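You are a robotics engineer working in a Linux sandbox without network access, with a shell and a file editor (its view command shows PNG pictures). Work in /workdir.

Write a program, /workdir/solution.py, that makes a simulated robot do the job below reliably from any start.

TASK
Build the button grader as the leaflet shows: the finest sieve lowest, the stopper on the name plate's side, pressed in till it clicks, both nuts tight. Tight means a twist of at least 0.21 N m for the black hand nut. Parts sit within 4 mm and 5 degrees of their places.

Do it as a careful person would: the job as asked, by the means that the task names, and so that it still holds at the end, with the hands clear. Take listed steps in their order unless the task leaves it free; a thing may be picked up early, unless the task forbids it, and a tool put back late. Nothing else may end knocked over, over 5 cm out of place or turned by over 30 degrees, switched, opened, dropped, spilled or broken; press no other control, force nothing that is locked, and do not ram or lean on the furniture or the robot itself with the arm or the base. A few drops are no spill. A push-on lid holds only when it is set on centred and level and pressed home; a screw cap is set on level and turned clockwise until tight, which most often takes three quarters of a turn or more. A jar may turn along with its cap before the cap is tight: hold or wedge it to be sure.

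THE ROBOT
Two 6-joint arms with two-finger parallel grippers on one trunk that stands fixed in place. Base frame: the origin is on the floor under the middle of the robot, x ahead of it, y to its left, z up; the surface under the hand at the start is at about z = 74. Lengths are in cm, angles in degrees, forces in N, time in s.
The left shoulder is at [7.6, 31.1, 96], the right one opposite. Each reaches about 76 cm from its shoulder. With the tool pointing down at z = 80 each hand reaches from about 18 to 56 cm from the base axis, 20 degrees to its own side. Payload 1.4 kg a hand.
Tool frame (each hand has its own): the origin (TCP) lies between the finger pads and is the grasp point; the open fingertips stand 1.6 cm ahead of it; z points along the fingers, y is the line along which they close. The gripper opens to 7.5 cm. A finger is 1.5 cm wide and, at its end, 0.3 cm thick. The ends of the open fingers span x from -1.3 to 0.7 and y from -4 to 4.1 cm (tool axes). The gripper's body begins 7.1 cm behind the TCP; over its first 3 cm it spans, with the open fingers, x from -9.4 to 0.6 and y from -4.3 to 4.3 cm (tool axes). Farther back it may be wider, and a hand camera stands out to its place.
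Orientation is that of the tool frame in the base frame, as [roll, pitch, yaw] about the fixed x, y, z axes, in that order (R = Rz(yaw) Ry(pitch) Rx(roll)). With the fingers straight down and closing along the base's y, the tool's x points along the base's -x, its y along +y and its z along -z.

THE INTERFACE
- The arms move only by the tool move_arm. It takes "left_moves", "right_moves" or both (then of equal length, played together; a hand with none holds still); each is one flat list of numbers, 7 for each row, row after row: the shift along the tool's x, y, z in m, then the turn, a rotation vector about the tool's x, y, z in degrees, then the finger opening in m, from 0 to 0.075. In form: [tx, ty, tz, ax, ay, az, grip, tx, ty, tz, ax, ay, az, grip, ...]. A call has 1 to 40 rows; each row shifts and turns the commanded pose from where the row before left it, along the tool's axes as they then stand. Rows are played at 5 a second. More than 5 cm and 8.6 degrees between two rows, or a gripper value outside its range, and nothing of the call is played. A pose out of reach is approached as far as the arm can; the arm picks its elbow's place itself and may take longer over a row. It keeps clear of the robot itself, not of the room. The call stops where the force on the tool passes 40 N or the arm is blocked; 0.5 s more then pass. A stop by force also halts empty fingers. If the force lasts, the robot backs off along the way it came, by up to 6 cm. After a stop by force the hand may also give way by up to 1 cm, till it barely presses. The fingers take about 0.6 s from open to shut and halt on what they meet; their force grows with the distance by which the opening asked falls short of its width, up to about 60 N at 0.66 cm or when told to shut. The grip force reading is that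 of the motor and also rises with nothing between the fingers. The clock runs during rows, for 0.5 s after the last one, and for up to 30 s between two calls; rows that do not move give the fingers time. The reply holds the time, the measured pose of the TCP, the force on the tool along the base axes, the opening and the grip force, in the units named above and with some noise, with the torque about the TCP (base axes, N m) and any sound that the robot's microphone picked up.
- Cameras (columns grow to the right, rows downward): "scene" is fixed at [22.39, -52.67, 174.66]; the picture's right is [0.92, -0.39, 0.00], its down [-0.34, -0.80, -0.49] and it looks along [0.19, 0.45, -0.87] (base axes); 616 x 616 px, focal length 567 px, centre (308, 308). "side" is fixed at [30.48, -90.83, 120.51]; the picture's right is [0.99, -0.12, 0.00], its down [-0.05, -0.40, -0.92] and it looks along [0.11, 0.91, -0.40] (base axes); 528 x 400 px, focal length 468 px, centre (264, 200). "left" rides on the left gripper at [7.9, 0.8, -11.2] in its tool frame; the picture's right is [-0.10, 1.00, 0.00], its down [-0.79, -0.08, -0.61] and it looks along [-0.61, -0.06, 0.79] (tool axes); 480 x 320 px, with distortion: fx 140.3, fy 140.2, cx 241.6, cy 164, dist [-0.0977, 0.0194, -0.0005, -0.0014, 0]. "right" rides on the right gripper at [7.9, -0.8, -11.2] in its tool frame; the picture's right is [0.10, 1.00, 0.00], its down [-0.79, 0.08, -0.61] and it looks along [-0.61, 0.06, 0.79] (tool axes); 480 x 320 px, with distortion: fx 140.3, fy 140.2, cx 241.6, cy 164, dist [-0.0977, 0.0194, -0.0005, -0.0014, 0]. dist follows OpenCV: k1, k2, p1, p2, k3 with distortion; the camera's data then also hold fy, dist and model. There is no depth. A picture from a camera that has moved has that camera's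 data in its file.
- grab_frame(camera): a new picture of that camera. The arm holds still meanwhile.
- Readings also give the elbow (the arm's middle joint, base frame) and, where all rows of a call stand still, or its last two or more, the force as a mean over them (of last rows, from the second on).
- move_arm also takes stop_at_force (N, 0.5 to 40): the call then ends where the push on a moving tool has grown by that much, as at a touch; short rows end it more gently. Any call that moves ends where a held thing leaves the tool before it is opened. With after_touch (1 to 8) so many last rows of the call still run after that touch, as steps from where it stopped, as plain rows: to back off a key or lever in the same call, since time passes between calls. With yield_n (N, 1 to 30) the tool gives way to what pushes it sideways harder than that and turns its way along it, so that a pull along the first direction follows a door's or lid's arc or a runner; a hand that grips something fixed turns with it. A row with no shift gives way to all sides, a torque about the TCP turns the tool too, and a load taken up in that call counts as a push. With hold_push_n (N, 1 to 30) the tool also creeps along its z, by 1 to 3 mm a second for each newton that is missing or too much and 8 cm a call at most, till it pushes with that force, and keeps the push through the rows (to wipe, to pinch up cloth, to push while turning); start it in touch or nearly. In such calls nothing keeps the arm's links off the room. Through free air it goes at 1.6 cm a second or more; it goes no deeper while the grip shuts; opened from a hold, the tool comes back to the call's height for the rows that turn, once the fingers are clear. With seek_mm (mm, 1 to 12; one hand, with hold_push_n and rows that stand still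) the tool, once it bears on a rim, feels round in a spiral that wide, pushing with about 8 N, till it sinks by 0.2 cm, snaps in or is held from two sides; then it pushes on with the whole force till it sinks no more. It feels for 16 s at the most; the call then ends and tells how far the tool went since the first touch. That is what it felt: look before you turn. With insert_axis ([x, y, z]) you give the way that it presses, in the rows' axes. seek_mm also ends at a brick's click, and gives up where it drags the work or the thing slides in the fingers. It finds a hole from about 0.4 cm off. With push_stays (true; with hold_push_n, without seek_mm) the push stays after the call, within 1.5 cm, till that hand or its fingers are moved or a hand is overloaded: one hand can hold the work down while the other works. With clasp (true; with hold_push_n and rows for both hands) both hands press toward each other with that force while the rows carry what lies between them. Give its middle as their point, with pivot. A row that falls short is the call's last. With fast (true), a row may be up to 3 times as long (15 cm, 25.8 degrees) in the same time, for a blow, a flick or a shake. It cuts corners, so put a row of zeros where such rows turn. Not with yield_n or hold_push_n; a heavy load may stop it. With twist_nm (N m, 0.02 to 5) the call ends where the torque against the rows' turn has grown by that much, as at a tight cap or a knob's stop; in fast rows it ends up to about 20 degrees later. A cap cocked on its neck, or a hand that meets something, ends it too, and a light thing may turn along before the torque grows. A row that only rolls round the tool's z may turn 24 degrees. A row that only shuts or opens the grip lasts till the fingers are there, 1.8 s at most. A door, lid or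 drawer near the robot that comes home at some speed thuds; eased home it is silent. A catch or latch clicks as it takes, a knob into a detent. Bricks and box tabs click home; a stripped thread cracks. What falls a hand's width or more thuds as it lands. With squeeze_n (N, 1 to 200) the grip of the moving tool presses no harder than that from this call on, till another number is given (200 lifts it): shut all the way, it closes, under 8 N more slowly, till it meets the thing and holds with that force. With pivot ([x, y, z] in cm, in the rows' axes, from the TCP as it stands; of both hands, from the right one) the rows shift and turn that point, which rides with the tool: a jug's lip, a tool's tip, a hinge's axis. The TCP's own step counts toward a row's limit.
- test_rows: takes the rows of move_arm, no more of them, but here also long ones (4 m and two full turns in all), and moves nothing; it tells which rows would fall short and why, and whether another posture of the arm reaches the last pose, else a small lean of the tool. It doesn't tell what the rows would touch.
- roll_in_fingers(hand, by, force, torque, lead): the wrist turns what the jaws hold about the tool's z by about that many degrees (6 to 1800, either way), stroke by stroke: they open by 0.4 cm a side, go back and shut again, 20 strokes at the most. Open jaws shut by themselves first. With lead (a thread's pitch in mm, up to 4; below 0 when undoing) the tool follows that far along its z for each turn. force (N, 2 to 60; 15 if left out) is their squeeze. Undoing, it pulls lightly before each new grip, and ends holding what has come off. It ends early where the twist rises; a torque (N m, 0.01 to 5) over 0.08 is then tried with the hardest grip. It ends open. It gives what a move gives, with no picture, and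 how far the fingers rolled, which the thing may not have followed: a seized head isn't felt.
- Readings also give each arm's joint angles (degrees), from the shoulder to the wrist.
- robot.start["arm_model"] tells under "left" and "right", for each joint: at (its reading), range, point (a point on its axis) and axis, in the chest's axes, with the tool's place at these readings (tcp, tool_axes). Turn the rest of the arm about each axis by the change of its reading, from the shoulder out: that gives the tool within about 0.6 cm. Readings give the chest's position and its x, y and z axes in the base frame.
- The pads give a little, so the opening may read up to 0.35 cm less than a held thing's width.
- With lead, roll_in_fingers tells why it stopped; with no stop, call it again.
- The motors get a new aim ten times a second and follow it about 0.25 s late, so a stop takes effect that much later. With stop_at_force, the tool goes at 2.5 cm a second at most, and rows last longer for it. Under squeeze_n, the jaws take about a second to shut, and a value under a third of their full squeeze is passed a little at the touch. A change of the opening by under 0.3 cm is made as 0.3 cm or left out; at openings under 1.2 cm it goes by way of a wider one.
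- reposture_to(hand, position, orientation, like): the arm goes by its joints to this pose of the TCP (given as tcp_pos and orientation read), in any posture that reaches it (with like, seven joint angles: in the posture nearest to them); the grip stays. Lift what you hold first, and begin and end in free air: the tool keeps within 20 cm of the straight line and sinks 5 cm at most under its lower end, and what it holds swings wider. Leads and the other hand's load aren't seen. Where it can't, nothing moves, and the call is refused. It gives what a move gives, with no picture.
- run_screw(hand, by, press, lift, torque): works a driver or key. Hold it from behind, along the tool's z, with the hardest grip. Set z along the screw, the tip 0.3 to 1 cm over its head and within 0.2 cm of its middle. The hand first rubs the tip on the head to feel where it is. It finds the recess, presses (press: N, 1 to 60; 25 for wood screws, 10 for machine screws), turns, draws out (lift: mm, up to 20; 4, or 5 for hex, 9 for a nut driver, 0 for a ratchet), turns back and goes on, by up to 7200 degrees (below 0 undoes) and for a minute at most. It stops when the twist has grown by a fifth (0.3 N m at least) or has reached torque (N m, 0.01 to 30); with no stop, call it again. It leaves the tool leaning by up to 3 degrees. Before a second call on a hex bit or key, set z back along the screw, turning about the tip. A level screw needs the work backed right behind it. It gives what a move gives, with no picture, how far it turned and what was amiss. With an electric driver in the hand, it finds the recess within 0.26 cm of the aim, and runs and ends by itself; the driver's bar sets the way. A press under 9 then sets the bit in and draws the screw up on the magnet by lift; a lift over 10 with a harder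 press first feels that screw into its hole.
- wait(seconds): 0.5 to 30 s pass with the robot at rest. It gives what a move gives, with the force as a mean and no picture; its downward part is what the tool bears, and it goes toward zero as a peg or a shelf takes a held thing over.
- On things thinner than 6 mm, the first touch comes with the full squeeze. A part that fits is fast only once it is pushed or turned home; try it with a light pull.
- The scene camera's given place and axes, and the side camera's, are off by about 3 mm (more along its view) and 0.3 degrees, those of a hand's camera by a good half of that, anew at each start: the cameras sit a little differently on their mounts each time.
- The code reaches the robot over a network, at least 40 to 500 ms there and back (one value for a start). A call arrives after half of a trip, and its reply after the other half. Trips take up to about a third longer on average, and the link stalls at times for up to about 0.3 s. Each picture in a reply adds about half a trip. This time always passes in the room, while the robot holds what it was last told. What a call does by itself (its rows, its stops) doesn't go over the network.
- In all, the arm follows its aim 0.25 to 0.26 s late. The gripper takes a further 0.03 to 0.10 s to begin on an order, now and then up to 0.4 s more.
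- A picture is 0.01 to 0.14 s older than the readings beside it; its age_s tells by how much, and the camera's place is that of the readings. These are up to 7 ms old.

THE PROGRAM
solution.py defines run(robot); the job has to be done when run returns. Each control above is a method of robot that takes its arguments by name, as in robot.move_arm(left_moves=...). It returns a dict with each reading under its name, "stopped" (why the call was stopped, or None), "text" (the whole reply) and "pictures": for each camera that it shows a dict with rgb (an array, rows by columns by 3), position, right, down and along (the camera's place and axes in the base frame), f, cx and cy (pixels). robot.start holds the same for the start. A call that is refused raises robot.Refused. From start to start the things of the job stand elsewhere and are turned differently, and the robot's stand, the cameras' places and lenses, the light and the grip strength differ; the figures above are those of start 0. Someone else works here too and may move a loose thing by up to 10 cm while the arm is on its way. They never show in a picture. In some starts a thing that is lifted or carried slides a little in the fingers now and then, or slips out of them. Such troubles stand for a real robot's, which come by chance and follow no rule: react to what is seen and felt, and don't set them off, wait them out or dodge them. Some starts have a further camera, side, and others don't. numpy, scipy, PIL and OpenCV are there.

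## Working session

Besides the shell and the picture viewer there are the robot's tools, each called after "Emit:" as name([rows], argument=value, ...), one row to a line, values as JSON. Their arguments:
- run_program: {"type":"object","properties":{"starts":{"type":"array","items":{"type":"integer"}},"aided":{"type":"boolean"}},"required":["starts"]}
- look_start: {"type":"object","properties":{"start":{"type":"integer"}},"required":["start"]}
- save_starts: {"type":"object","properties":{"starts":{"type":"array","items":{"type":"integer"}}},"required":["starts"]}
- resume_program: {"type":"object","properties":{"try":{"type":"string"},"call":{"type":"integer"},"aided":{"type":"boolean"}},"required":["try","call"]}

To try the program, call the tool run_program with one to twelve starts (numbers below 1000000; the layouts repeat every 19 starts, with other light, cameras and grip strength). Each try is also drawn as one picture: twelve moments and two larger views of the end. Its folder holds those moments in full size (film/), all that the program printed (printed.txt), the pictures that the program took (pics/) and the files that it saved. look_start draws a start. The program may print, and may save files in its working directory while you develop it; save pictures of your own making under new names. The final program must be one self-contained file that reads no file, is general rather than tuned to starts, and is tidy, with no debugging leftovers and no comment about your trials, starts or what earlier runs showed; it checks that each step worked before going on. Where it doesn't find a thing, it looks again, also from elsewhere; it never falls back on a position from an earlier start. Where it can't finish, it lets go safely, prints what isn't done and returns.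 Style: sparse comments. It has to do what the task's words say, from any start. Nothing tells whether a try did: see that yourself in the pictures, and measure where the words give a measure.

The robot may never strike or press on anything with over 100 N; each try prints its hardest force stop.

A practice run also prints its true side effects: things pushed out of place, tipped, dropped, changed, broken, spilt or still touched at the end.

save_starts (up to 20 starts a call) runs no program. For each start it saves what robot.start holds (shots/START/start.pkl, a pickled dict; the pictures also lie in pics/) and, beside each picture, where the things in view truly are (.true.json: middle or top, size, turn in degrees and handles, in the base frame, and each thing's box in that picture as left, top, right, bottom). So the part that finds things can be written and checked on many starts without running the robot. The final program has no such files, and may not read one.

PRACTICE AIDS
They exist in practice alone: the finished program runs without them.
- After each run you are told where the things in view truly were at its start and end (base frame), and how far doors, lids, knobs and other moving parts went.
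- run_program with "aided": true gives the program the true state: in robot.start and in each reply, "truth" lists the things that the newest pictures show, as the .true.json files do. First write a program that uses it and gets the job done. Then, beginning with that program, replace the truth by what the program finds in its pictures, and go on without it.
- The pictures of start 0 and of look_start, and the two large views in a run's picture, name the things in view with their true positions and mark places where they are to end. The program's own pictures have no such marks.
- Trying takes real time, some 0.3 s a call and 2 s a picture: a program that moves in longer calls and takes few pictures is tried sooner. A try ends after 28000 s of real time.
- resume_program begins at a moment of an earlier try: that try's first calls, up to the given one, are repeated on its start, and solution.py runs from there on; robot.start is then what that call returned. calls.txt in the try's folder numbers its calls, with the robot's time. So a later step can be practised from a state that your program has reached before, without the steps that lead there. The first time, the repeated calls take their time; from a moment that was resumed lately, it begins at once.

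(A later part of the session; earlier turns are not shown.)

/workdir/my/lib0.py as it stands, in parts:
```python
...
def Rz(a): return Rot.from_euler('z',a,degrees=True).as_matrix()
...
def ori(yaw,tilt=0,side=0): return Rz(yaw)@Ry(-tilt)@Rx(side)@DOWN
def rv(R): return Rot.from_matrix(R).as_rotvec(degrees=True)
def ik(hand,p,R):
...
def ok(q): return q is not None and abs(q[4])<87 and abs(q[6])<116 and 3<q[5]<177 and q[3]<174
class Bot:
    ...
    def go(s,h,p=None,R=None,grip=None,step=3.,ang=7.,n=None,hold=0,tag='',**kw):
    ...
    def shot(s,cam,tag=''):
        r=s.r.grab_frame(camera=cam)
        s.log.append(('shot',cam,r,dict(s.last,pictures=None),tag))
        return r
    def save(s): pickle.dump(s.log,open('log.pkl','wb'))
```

```bash
cd /workdir; ls runs/003_start0 runs/003_start0/pics; head -c 9000 runs/003_start0/printed.txt | cut -c1-230; head -5 runs/003_start0/calls.txt | cut -c1-200
```

```text
runs/003_start0:
calls.txt
film
film.png
log.pkl
pics
printed.txt
solution.py

runs/003_start0/pics:
000_left.json
000_left.png
000_right.json
000_right.png
000_scene.json
000_scene.png
000_side.json
000_side.png
004_right.json
004_right.png
008_right.json
008_right.png
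011_right.json
011_right.png
012_scene.json
012_scene.png
013_side.json
013_side.png
015_right.json
015_right.png
048_right.json
048_right.png
049_side.json
049_side.png
051_right.json
051_right.png
054_right.json
054_right.png
055_side.json
055_side.png
057_scene.json
057_scene.png
059_left.json
059_left.png
061_left.json
061_left.png
063_scene.json
063_scene.png
066_left.json
066_left.png
069_left.json
069_left.png
070_side.json
070_side.png
072_left.json
072_left.png
[-34.52   4.86   0.   101.28  74.02  90.47 -34.42] [-34.6, 4.8, 0.0, 101.4, 74.0, 90.5, -34.5]
[40.42  9.2   0.   88.52 81.9  89.4  40.23] [40.4, 9.3, 0.0, 88.5, 81.9, 89.5, 40.2]
zero right t 1.0 p [ 25.45  -9.47 100.69] dp [0.01 0.01 0.  ] dR [0. 0. 0.] F [0.3, 0.7, 0.0] T [-0.01, 0.04, 0.04] w 7.5 0.0 q [40.4, 9.3, 0.0, 88.5, 81.9, 89.4, 40.2]  []
zero right t 2.0 p [ 25.45  -9.47 100.69] dp [0.01 0.01 0.  ] dR [0. 0. 0.] F [-0.2, 0.4, 0.0] T [-0.02, 0.01, 0.02] w 7.5 0.1 q [40.4, 9.3, 0.0, 88.5, 81.9, 89.4, 40.2]  []
zero right t 3.1 p [ 25.45  -9.47 100.69] dp [0.01 0.01 0.  ] dR [0. 0. 0.] F [1.0, 0.3, 0.2] T [-0.02, 0.0, 0.02] w 7.5 0.0 q [40.4, 9.3, 0.0, 88.5, 81.9, 89.4, 40.2]  []
clock: 3.1
left_tcp_pos: [25.72, 46.75, 97.26]
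left_orientation: [179.7, -0.4, -179.9]
left_contact_force: [-0.2, 0.0, -0.3]
left_mean force: [-0.37, -0.03, -0.21]
left_torque: [0.04, 0.01, -0.01]
left_gripper_width: 7.5
left_grasp_force: 0.0
left_joint angles: [-34.5, 4.8, 0.0, 101.4, 74.0, 90.5, -34.5]
left_elbow: [9.5, 32.41, 122.29]
right_tcp_pos: [25.45, -9.47, 100.69]
right_orientation: [179.3, -0.1, -179.8]
right_contact_force: [1.0, 0.3, 0.2]
right_mean force: [-0.12, -0.41, 0.53]
right_torque: [-0.02, 0.0, 0.02]
right_gripper_width: 7.5
right_grasp_force: 0.0
right_joint angles: [40.4, 9.3, 0.0, 88.5, 81.9, 89.4, 40.2]
right_elbow: [10.79, -25.9, 122.1]
right joints allow a turn about the tool's z of: [80.0, -170.0]
chest position: [-0.0, -0.01, 96.0]
chest axes: [[1.0, 0.0, 0.0], [0.0, 1.0, 0.0], [0.0, 0.0, 1.0]]
['stopped', 'text', 'clock', 'left_tcp_pos', 'left_orientation', 'left_contact_force', 'left_mean force', 'left_torque', 'left_gripper_width', 'left_grasp_force', 'left_joint angles', 'left_elbow', 'right_tcp_pos', 'right_orientat
taken
['stopped', 'text', 'taken', 'truth', 'pictures']
 right t 5.4 p [ 30.14 -19.87  92.45] dp [0.14 0.13 0.45] dR [ 0.6 -0.7  0. ] F [0.1, 1.1, 1.9] T [0.0, 0.04, -0.07] w 7.5 0.0 q [19.4, 7.4, 0.0, 109.3, 62.5, 89.7, 19.4]  []
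 right t 6.5 p [ 30.13 -19.89  92.45] dp [0.13 0.11 0.45] dR [ 0.5 -0.6 -0.1] F [-0.9, 1.6, 1.1] T [0.02, 0.02, -0.01] w 7.5 0.2 q [19.3, 7.4, 0.0, 109.3, 62.5, 89.7, 19.4]  []
 right t 8.9 p [ 37.75 -10.46  85.26] dp [-0.25 -0.46  0.26] dR [0.3 0.1 0.3] F [-5.0, -3.6, -0.2] T [0.03, 0.04, 0.05] w 7.5 0.1 q [28.3, 35.3, 0.0, 87.7, 57.0, 89.6, 28.0]  []
 right t 9.9 p [ 37.78 -10.43  85.25] dp [-0.22 -0.43  0.25] dR [0.4 0.  0.3] F [-4.5, -3.2, 0.6] T [-0.01, 0.0, 0.03] w 7.5 0.0 q [28.3, 35.3, 0.0, 87.6, 56.9, 89.6, 28.0]  []
 right t 12.9 p [ 33.07 -13.82  79.97] dp [ 0.07  0.18 -0.03] dR [ 0.   0.7 -0.1] F [3.5, 3.0, 0.0] T [-0.02, 0.02, -0.07] w 7.5 0.0 q [27.0, 30.2, 0.0, 109.8, 40.6, 89.6, 27.1]  []
1mm x right t 14.5 p [ 32.88 -13.91  79.93] dp [-0.22  0.09 -0.07] dR [ 0.   0.8 -0.1] F [2.0, 1.7, -0.8] T [0.0, 0.06, -0.05] w 7.5 0.1 q [27.0, 30.0, 0.0, 110.2, 40.5, 89.7, 27.1]  []
1mm x right t 15.5 p [ 32.97 -13.97  79.9 ] dp [-0.23  0.03 -0.1 ] dR [ 0.   0.7 -0.1] F [0.6, 0.8, -0.8] T [0.02, 0.05, 0.0] w 7.5 0.1 q [26.9, 30.0, 0.0, 110.2, 40.4, 89.7, 27.0]  []
1mm x right t 16.5 p [ 32.97 -13.98  79.89] dp [-0.33  0.02 -0.11] dR [ 0.   0.7 -0.1] F [-1.1, 0.0, -0.7] T [0.01, 0.0, -0.05] w 7.5 0.0 q [26.9, 30.1, 0.0, 110.2, 40.4, 89.7, 27.0]  []
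1mm x right t 17.5 p [ 32.98 -13.98  79.9 ] dp [-0.42  0.02 -0.1 ] dR [ 0.   0.7 -0.1] F [-1.2, -0.2, -0.5] T [0.0, 0.04, -0.05] w 7.5 0.2 q [26.9, 30.1, 0.0, 110.2, 40.4, 89.7, 27.0]  []
1mm x right t 18.6 p [ 33.06 -13.96  79.93] dp [-0.44  0.04 -0.07] dR [ 0.1  0.6 -0.1] F [-1.4, -1.0, -1.2] T [0.02, 0.01, -0.06] w 7.5 0.0 q [26.9, 30.1, 0.0, 110.0, 40.4, 89.7, 27.0]  []
1mm x right t 19.7 p [ 33.15 -14.01  79.94] dp [-0.45 -0.01 -0.06] dR [ 0.1  0.6 -0.1] F [-3.0, -0.3, 0.0] T [0.0, 0.02, -0.04] w 7.5 0.1 q [26.7, 30.1, 0.0, 110.0, 40.4, 89.7, 26.8]  []
-1mm x right t 20.8 p [ 33.16 -14.01  79.95] dp [-0.34 -0.01 -0.05] dR [ 0.1  0.6 -0.1] F [-3.0, -0.2, -0.3] T [-0.01, 0.01, -0.05] w 7.5 0.0 q [26.7, 30.1, 0.0, 109.9, 40.4, 89.7, 26.8]  []
-1mm x right t 21.9 p [ 33.16 -13.93  79.93] dp [-0.24  0.07 -0.07] dR [ 0.1  0.5 -0.1] F [-0.4, -0.5, 0.5] T [0.01, 0.01, 0.02] w 7.5 0.0 q [26.8, 30.1, 0.0, 109.9, 40.4, 89.7, 26.9]  []
-1mm x right t 22.9 p [ 33.16 -13.94  79.94] dp [-0.14  0.06 -0.06] dR [ 0.1  0.5 -0. ] F [-0.7, -0.2, -0.3] T [0.02, 0.01, -0.03] w 7.5 0.2 q [26.8, 30.1, 0.0, 109.9, 40.4, 89.7, 26.9]  []
-1mm x right t 24.0 p [ 33.15 -13.92  79.95] dp [-0.05  0.08 -0.05] dR [ 0.1  0.5 -0. ] F [1.7, 0.9, -0.7] T [0.0, 0.05, -0.01] w 7.5 0.1 q [26.8, 30.0, 0.0, 109.9, 40.4, 89.7, 26.9]  []
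-1mm x right t 25.1 p [ 33.11 -13.92  79.88] dp [ 0.01  0.08 -0.12] dR [ 0.1  0.5 -0. ] F [2.7, 1.3, 0.3] T [0.0, 0.05, -0.05] w 7.5 0.1 q [26.9, 30.0, 0.0, 110.2, 40.2, 89.7, 26.9]  []
-1mm x right t 26.3 p [ 32.97 -13.99  79.87] dp [-0.03  0.01 -0.13] dR [ 0.1  0.6 -0. ] F [3.1, 1.3, -0.4] T [0.01, 0.01, -0.02] w 7.5 0.1 q [26.9, 30.0, 0.0, 110.3, 40.2, 89.7, 26.9]  []
1mm y right t 27.3 p [ 32.94 -13.97  79.87] dp [-0.06 -0.07 -0.13] dR [-0.   0.7  0.1] F [1.3, 0.6, -1.0] T [0.03, 0.02, 0.01] w 7.5 0.1 q [26.9, 30.0, 0.0, 110.3, 40.2, 89.7, 26.9]  []
1mm y right t 28.4 p [ 32.96 -13.87  79.82] dp [-0.04 -0.07 -0.18] dR [0.1 0.6 0.1] F [2.0, -0.1, -0.7] T [0.0, 0.05, 0.01] w 7.5 0.0 q [27.1, 30.0, 0.0, 110.3, 40.2, 89.7, 27.0]  []
1mm y right t 29.4 p [ 32.93 -13.83  79.82] dp [-0.07 -0.13 -0.18] dR [0.1 0.6 0.2] F [1.0, 0.3, 0.8] T [0.03, 0.04, 0.03] w 7.5 0.1 q [27.1, 30.0, 0.0, 110.3, 40.2, 89.7, 27.0]  []
1mm y right t 30.4 p [ 32.86 -13.76  79.84] dp [-0.14 -0.16 -0.16] dR [0.1 0.6 0.2] F [1.2, -1.0, -0.4] T [0.03, 0.01, 0.05] w 7.5 0.0 q [27.3, 30.0, 0.0, 110.3, 40.2, 89.7, 27.1]  []
1mm y right t 31.5 p [ 32.84 -13.67  79.84] dp [-0.16 -0.17 -0.16] dR [0.1 0.6 0.2] F [-0.9, -0.7, 0.4] T [0.04, 0.05, 0.04] w 7.5 0.1 q [27.5, 30.0, 0.0, 110.3, 40.2, 89.7, 27.3]  []
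1mm y right t 32.6 p [ 32.83 -13.67  79.84] dp [-0.17 -0.27 -0.16] dR [0.1 0.6 0.2] F [-0.9, -1.7, -0.8] T [-0.02, 0.0, 0.02] w 7.5 0.0 q [27.5, 30.0, 0.0, 110.3, 40.2, 89.7, 27.3]  []
1mm z right t 33.6 p [ 32.83 -13.67  79.85] dp [-0.17 -0.27 -0.25] dR [-0.   0.6  0.2] F [-0.2, -0.8, -1.2] T [0.01, -0.01, 0.03] w 7.5 0.0 q [27.5, 30.0, 0.0, 110.3, 40.2, 89.7, 27.3]  []
1mm z right t 34.7 p [ 32.82 -13.67  79.87] dp [-0.18 -0.27 -0.33] dR [-0.   0.7  0.2] F [-0.7, -1.0, -0.9] T [0.01, -0.02, 0.02] w 7.5 0.0 q [27.5, 30.0, 0.0, 110.3, 40.3, 89.7, 27.3]  []
1mm z right t 35.8 p [ 32.79 -13.68  79.89] dp [-0.21 -0.28 -0.41] dR [-0.   0.7  0.2] F [-0.4, -1.3, -1.4] T [0.03, 0.0, 0.07] w 7.5 0.2 q [27.5, 30.0, 0.0, 110.3, 40.4, 89.7, 27.3]  []
1mm z right t 36.8 p [ 32.76 -13.61  79.95] dp [-0.24 -0.21 -0.45] dR [-0.1  0.8  0.2] F [0.1, -1.0, -0.9] T [0.06, -0.01, 0.03] w 7.5 0.0 q [27.6, 30.0, 0.0, 110.1, 40.6, 89.7, 27.4]  []
1mm z right t 37.8 p [ 32.74 -13.63  79.96] dp [-0.26 -0.23 -0.54] dR [-0.1  0.9  0.2] F [0.2, -0.4, -1.6] T [0.06, 0.01, 0.03] w 7.5 0.0 q [27.6, 30.0, 0.0, 110.1, 40.7, 89.7, 27.4]  []
1mm z right t 39.0 p [ 32.68 -13.66  80.  ] dp [-0.32 -0.26 -0.6 ] dR [-0.1  1.   0.2] F [-0.3, -0.5, -3.1] T [0.01, -0.03, 0.04] w 7.5 0.0 q [27.6, 29.9, 0.0, 110.1, 40.9, 89.7, 27.4]  []
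 right t 40.7 p [ 32.74 -13.9   89.26] dp [-0.26  0.1  -0.74] dR [-0.2  1.   0. ] F [-0.5, -0.1, -1.1] T [0.02, -0.02, -0.02] w 7.5 0.0 q [27.2, 20.8, 0.0, 100.2, 60.0, 89.7, 27.2]  []
 right t 43.2 p [39.78  1.52 88.17] dp [-0.22 -0.48  0.17] dR [-0.12  0.29 -0.65] F [-1.0, -2.2, -0.6] T [-0.05, 0.09, -0.04] w 7.5 0.1 q [43.4, 27.7, 0.0, 94.9, 27.8, 91.9, 3.6]  []
 right t 46.2 p [ 40.23 -14.61  89.76] dp [ 0.23  0.39 -0.24] dR [0.38 0.1  0.94] F [5.2, 3.2, 0.4] T [0.05, -0.03, 0.03] w 7.5 0.0 q [25.0, 16.8, 0.0, 104.0, 40.8, 97.7, 22.9]  []
 right t 48.6 p [ 54.74 -14.67  90.21] dp [-0.26  0.33  0.21] dR [ 0.52 -0.1   0.1 ] F [-9.4, -2.3, -0.9] T [0.04, -0.01, -0.02] w 7.5 0.1 q [18.9, 37.8, 0.0, 74.0, 39.3, 98.9, 16.7]  []
 right t 52.7 p [ 30.32 -34.8   94.89] dp [ 0.32  0.2  -0.11] dR [-0.2  0.  -0.2] F [4.4, 0.1, 0.9] T [0.02, -0.04, -0.06] w 7.5 0.0 q [-9.4, 4.6, 0.0, 106.9, 68.5, 90.2, -9.2]  []
 left t 55.5 p [39.54 40.08 88.26] dp [-0.46  0.08  0.26] dR [ 0.1  0.2 -0. ] F [-6.1, -1.2, -0.5] T [0.01, 0.0, -0.07] w 7.5 0.0 q [-14.8, 29.5, 0.0, 89.7, 61.0, 90.1, -14.8]  []
 left t 58.0 p [54.4  37.17 88.38] dp [-0.6   0.17  0.38] dR [0.54 0.1  0.15] F [-0.8, 1.0, 0.2] T [0.05, 0.12, -0.03] w 7.5 0.0 q [-8.8, 37.6, 0.0, 77.3, 40.4, 86.8, -8.1]  []
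 left t 61.5 p [36.43 30.02 95.12] dp [0.43 0.02 0.12] dR [-0.47 -0.4  -0.07] F [3.9, 0.8, 1.9] T [-0.04, -0.03, -0.08] w 7.5 0.2 q [-0.3, -1.8, 0.0, 112.9, 48.6, 89.4, -0.2]  []
 left t 63.5 p [34.16 16.01 86.57] dp [0.16 0.01 0.57] dR [-0.56 -0.5  -0.21] F [0.4, 1.0, 2.7] T [-0.0
1 1.0 s move_arm
2 2.0 s move_arm
3 3.1 s move_arm
4 3.4 s grab_frame
5 5.4 s move_arm
```

```bash
cd /workdir; cat > my/show.py <<'E'
import sys,cv2,numpy as np
# usage: show.py out scale cols files...
out,k,cols=sys.argv[1],float(sys.argv[2]),int(sys.argv[3])
ims=[]
for f in sys.argv[4:]:
    box=None
    if ':' in f: f,b=f.split(':');box=list(map(int,b.split(',')))
    im=cv2.imread(f)
    if box: im=im[box[1]:box[3],box[0]:box[2]]
    im=cv2.resize(im,None,fx=k,fy=k,interpolation=cv2.INTER_CUBIC if k>=1 else cv2.INTER_AREA)
    cv2.putText(im,f.split('/')[-1][:-4],(4,16),0,.55,(0,255,255),1);ims.append(im)
H=max(i.shape[0] for i in ims);W=max(i.shape[1] for i in ims)
rows=(len(ims)+cols-1)//cols
c=np.zeros((H*rows,W*cols,3),np.uint8)
for n,i in enumerate(ims): c[n//cols*H:n//cols*H+i.shape[0],n%cols*W:n%cols*W+i.shape[1]]=i
cv2.imwrite(out,c)
E
P=runs/003_start0/pics; python3 my/show.py my/a.png 1.9 2 $P/011_right.png $P/015_right.png $P/048_right.png $P/061_left.png $P/066_left.png $P/069_left.png
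```

```text
(no output)
```

View /workdir/my/a.png

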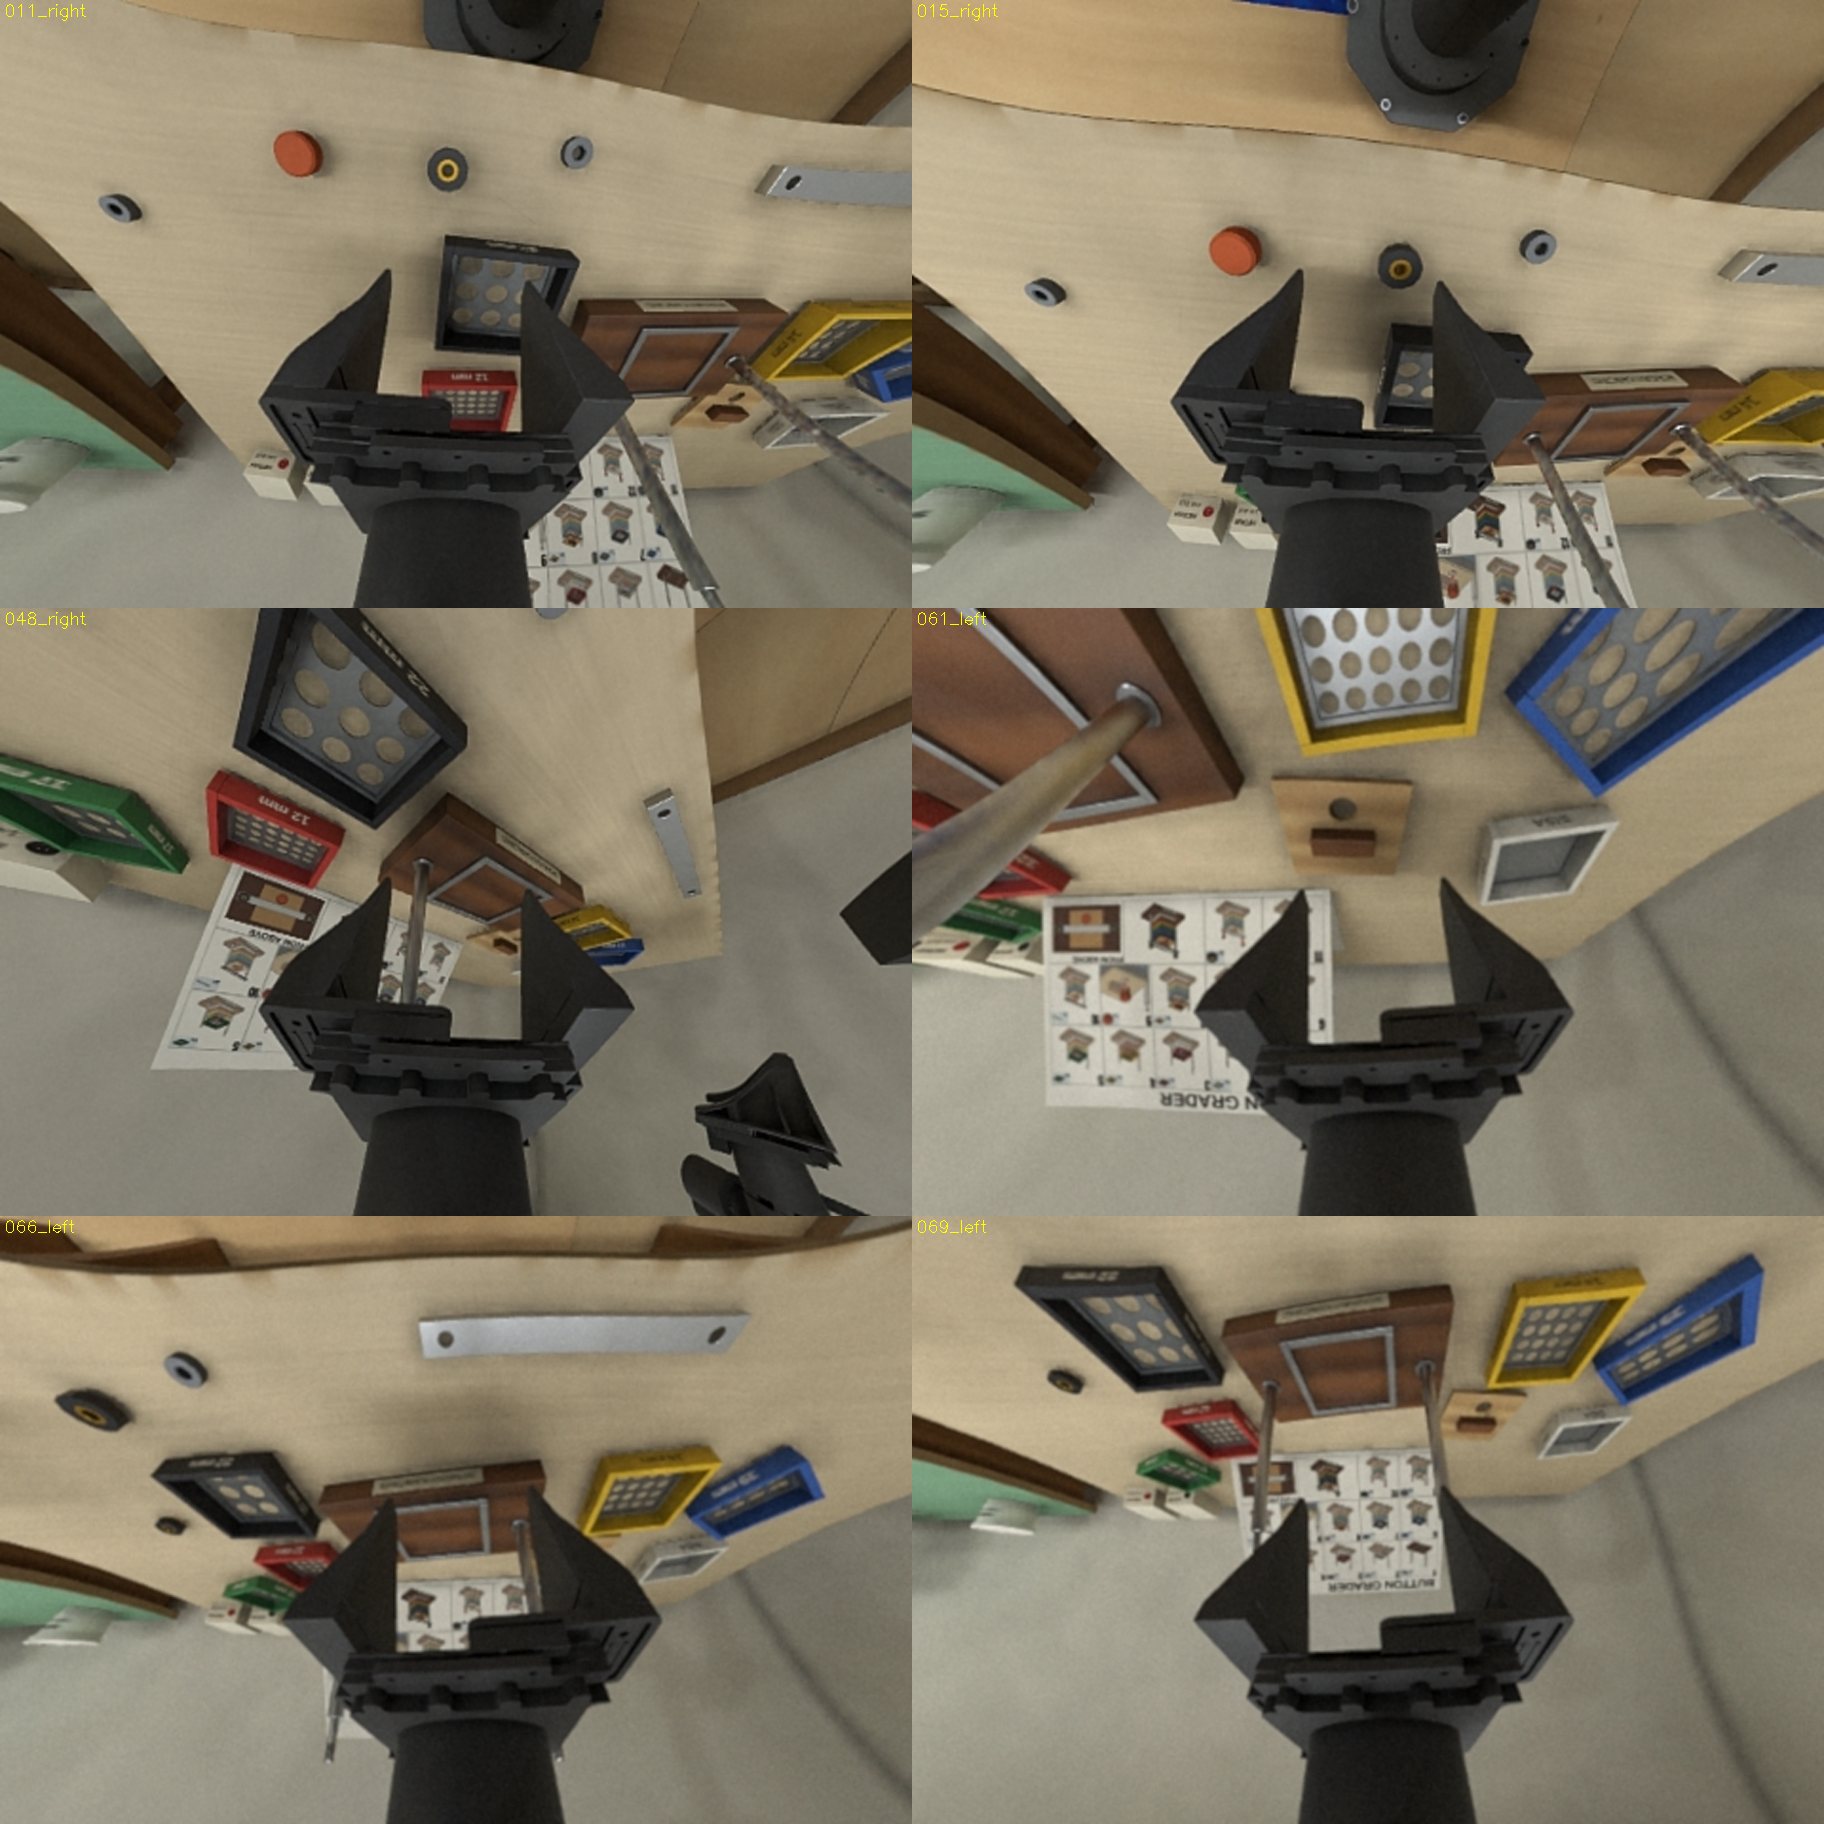

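```bash
cd /workdir; cat > my/e2.py <<'E'
def run(robot):
    b=Bot(robot)
    b.go('right',[28,-25,95],ori(0))
    b.go('left',[36,26,95],ori(-10,30))
    b.go('left',[42,25,85],ori(-10,62));b.shot('left')
    b.go('left',[48.8,24,84],ori(-10,62),step=1.5);b.shot('left');b.shot('side')
    b.go('left',grip=0,hold=3,squeeze_n=200);b.shot('left')
    for i in range(4):
        b.go('left',b.cmd['left'][0]+[-2,0,0],step=0.5,hold=2,tag='pull')
    b.shot('left');b.shot('side');b.shot('scene')
    for i in range(4):
        b.go('left',b.cmd['left'][0]+[0,0,1],step=0.5,hold=2,tag='lift')
    b.shot('side')
    b.go('left',b.cmd['left'][0]+[0,0,-4],step=0.5,hold=2,tag='down')
    b.go('left',grip=7.5,hold=3)
    b.go('left',b.cmd['left'][0]+[-5,1,5]);b.shot('scene')
    b.save()
E
cat my/lib0.py my/e2.py > solution.py
```

```text
(no output)
```

Emit:
run_program(starts=[0], aided=true)

```text
start 0: the program ran to its end; ended at 36 s after 25 calls; force stops 0; side effects: none; picture: runs/004_start0/film.png
truly, at the start (base frame, cm): grader base middle [49.3, 14.6, 86.4], turned -84.0 degrees; white catch pan middle [64.0, 55.2, 75.5], turned 103.0 degrees; red sieve middle [60.8, -7.1, 75.5], turned 95.0 degrees; yellow sieve middle [45.7, 37.6, 75.5], turned -83.0 degrees; green sieve middle [72.7, -22.5, 75.5], turned 113.0 degrees; blue sieve middle [47.2, 53.6, 75.5], turned -122.0 degrees; black sieve middle [44.1, -6.2, 75.5], turned -91.0 degrees; wooden lid middle [60.6, 34.4, 75.5], turned -94.0 degrees; cross bar middle [29.7, 25.6, 74.6], turned 91.0 degrees; rubber buffer middle [38.4, -40.3, 74.5], turned -65.0 degrees; rubber buffer middle [30.8, -2.6, 74.5], turned 49.0 degrees; orange stopper middle [33.0, -22.9, 75.1], turned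 -157.0 degrees; black hand nut middle [33.2, -12.1, 74.8], turned -123.0 degrees; black hand nut middle [48.9, -21.3, 74.8], turned -140.0 degrees
truly, at the end (base frame, cm): grader base middle [44.0, 16.4, 86.4], turned -69.0 degrees; white catch pan middle [64.0, 55.2, 75.5], turned 103.0 degrees; red sieve middle [60.8, -7.1, 75.5], turned 95.0 degrees; yellow sieve middle [45.7, 37.6, 75.5], turned -83.0 degrees; green sieve middle [72.7, -22.5, 75.5], turned 113.0 degrees; blue sieve middle [47.2, 53.6, 75.5], turned -122.0 degrees; black sieve middle [44.1, -6.2, 75.5], turned -91.0 degrees; wooden lid middle [60.6, 34.4, 75.5], turned -94.0 degrees; cross bar middle [29.7, 25.6, 74.6], turned 91.0 degrees; rubber buffer middle [38.4, -40.3, 74.5], turned -65.0 degrees; rubber buffer middle [30.8, -2.6, 74.5], turned 49.0 degrees; orange stopper middle [33.0, -22.9, 75.1], turned -157.0 degrees; black hand nut middle [33.2, -12.1, 74.8], turned -123.0 degrees; black hand nut middle [48.9, -21.3, 74.8], turned -140.0 degrees
0.27] F [0.1, -0.1, 3.5] T [0.08, 0.07, -0.01] w 7.5 0.2 q [6.8, 6.0, 0.0, 158.2, -46.8, 87.2, -2.2]  []
 left t 8.7 p [48.42 24.13 84.29] dp [-0.38  0.13  0.29] dR [ 0.15 -0.74 -0.27] F [-8.8, 2.4, 2.4] T [-0.24, -0.54, -0.11] w 7.5 0.0 q [7.0, 19.2, 0.0, 144.0, -45.8, 87.2, -1.7]  []
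 left t 11.7 p [48.4  23.77 84.13] dp [-0.4  -0.23  0.13] dR [ 1.98 -0.76 -1.72] F [-8.4, 0.4, 4.6] T [0.45, -0.38, -0.13] w 1.35 60.0 q [7.7, 19.4, 0.0, 143.8, -45.5, 87.4, -3.7]  []
pull left t 14.3 p [47.56 23.99 84.17] dp [ 0.76 -0.01  0.17] dR [ 2.01 -1.58 -0.86] F [7.6, -2.2, 0.0] T [0.51, 0.0, 0.03] w 1.35 59.4 q [8.0, 18.5, 0.0, 146.4, -48.1, 88.5, -3.3]  []
pull left t 16.4 p [45.6  24.36 84.18] dp [0.8  0.36 0.18] dR [ 2.01 -1.24  0.55] F [8.6, -2.3, 0.7] T [0.44, 0.04, 0.16] w 1.35 59.9 q [8.4, 15.4, 0.0, 150.9, -49.3, 90.1, -2.5]  []
pull left t 18.5 p [43.55 24.67 84.2 ] dp [0.75 0.67 0.2 ] dR [ 1.95 -1.11  1.38] F [7.6, 0.0, 0.0] T [0.33, -0.01, 0.18] w 1.38 60.4 q [8.8, 12.3, 0.0, 155.7, -50.8, 91.1, -1.8]  []
pull left t 20.5 p [41.56 24.76 84.17] dp [0.76 0.76 0.17] dR [ 1.87 -1.08  1.8 ] F [7.7, -0.1, -0.4] T [0.23, 0.01, 0.1] w 1.38 60.0 q [9.5, 9.1, 0.0, 160.2, -52.1, 92.0, -1.2]  []
lift left t 23.8 p [40.97 24.58 84.38] dp [ 0.17  0.58 -0.62] dR [1.65 0.5  1.12] F [6.1, -0.5, -2.5] T [0.24, -0.69, 0.12] w 1.38 60.4 q [9.5, 6.3, 0.0, 160.2, -47.6, 91.3, -1.1]  []
lift left t 25.6 p [40.15 24.12 84.63] dp [-0.65  0.12 -1.37] dR [ 1.33  2.49 -0.52] F [4.6, -1.5, -8.6] T [0.2, -0.59, 0.03] w 1.35 59.8 q [9.8, 2.9, 0.0, 160.1, -42.3, 89.9, -1.1]  []
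lift left t 27.2 p [39.49 24.06 84.94] dp [-1.31  0.06 -2.06] dR [ 1.12  4.06 -0.69] F [3.9, -0.6, -9.3] T [0.09, -0.61, 0.0] w 1.35 59.9 q [10.0, -0.1, 0.0, 160.0, -37.8, 89.7, -0.7]  []
lift left t 28.9 p [39.03 24.18 85.34] dp [-1.77  0.18 -2.66] dR [ 1.45  5.22 -0.62] F [2.4, -1.3, -10.9] T [0.13, -0.54, 0.09] w 1.35 59.9 q [10.0, -2.9, 0.0, 159.6, -33.3, 89.7, -0.8]  []
down left t 32.3 p [40.38 24.46 84.12] dp [-0.42  0.46  0.12] dR [ 2.28  0.02 -0.36] F [-11.1, 2.3, 11.7] T [0.36, -0.11, -0.2] w 1.35 59.8 q [9.7, 6.6, 0.0, 162.0, -50.2, 90.4, -2.3]  []
 left t 34.3 p [40.35 24.38 83.63] dp [-0.45  0.38 -0.37] dR [0.81 0.46 0.92] F [-2.3, 1.3, 1.2] T [0.06, 0.03, 0.04] w 7.5 0.0 q [9.7, 8.2, 0.0, 162.0, -51.6, 90.8, -0.3]  []
 left t 35.8 p [36.09 24.92 89.09] dp [ 0.29 -0.08  0.09] dR [ 0.1  -0.22  0.17] F [1.3, -2.1, -2.4] T [-0.01, -0.11, 0.05] w 7.5 0.1 q [9.5, -22.1, 0.0, 166.0, -26.1, 89.8, -0.3]  []
```

```bash
cd /workdir; cat > my/e3.py <<'E'
from scipy.spatial.transform import Slerp
PTS=np.array([[0,0,1.6],[0,4,1.6],[0,-4,1.6],[-9.4,4.3,-7],[-9.4,-4.3,-7],[.6,4.3,-7],[.6,-4.3,-7],[-4.4,0,-7],[-4,4,-2],[-4,-4,-2],[-4.4,0,-14],[-4.4,0,-20],[9,0,-12],[4,0,-12]])
def run(robot):
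    b=Bot(robot)
    T=robot.start['truth']
    if isinstance(T,dict): print(list(T)); T=T.get('things',T)
    base=[t for t in T if t['name']=='grader base'][0]
    c=np.array(base['centre'][:2]);u=Rz(base['yaw'])[:2,0]
    rods=[c+9.5*u,c-9.5*u]
    rng=np.random.default_rng(int(c[0]*10))
    def free(h,p,R):
        P=p+PTS@R.T
        if not ok(ik(h,p,R)): return False
        if P[:,2].min()<79.5 or P[:,0].max()>c[0]+13: return False
        if ((P[:,0]<20)&(P[:,2]<97)).any(): return False
        for r in rods:
            if ((np.hypot(*(P[:,:2]-r).T)<5.5)&(P[:,2]<102)).any(): return False
        return True
    def path(h,p,R):
        cp,cR=b.cmd[h];w=rv(cR.T@R)
        return all(free(h,cp+(p-cp)*t,cR@Rot.from_rotvec(w*t,degrees=True).as_matrix()) for t in np.linspace(.15,1,14))
    b.go('left',[28,48,97],ori(20,10));b.go('right',[28,-48,97],ori(-20,10));b.shot('scene');b.shot('side')
    for h,s in(('left',1),('right',-1)):
        n=0
        for k in range(20000):
            p=np.array([rng.uniform(25,62),s*rng.uniform(-8,55),rng.uniform(81,104)])
            a=np.degrees(np.arctan2(p[1]-30*s,p[0]-6))
            R=ori(a+rng.uniform(-95,95),rng.uniform(-5,45))
            if not path(h,p,R): continue
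            b.go(h,p,R,hold=2);b.shot(h);n+=1
            if n%7==0:
                for d in([1.5,0,0],[0,1.5,0],[0,-1.5,0],[0,0,1.5]):
                    b.go(h,p+d);b.go(h,p,hold=2);b.shot(h,'rep')
            if n==22: break
        for k in range(20000):
            p=np.array([rng.uniform(25,32),s*rng.uniform(35,50),rng.uniform(93,98)]);R=ori(s*rng.uniform(-20,30),rng.uniform(0,20))
            if path(h,p,R): b.go(h,p,R);break
            p=np.array([rng.uniform(25,40),s*rng.uniform(0,50),rng.uniform(93,100)]);R=ori(s*rng.uniform(-50,50),rng.uniform(0,20))
            if k%50==49 and path(h,p,R): b.go(h,p,R)
    b.save()
E
cat my/lib0.py my/e3.py > solution.py
```

```text
(no output)
```

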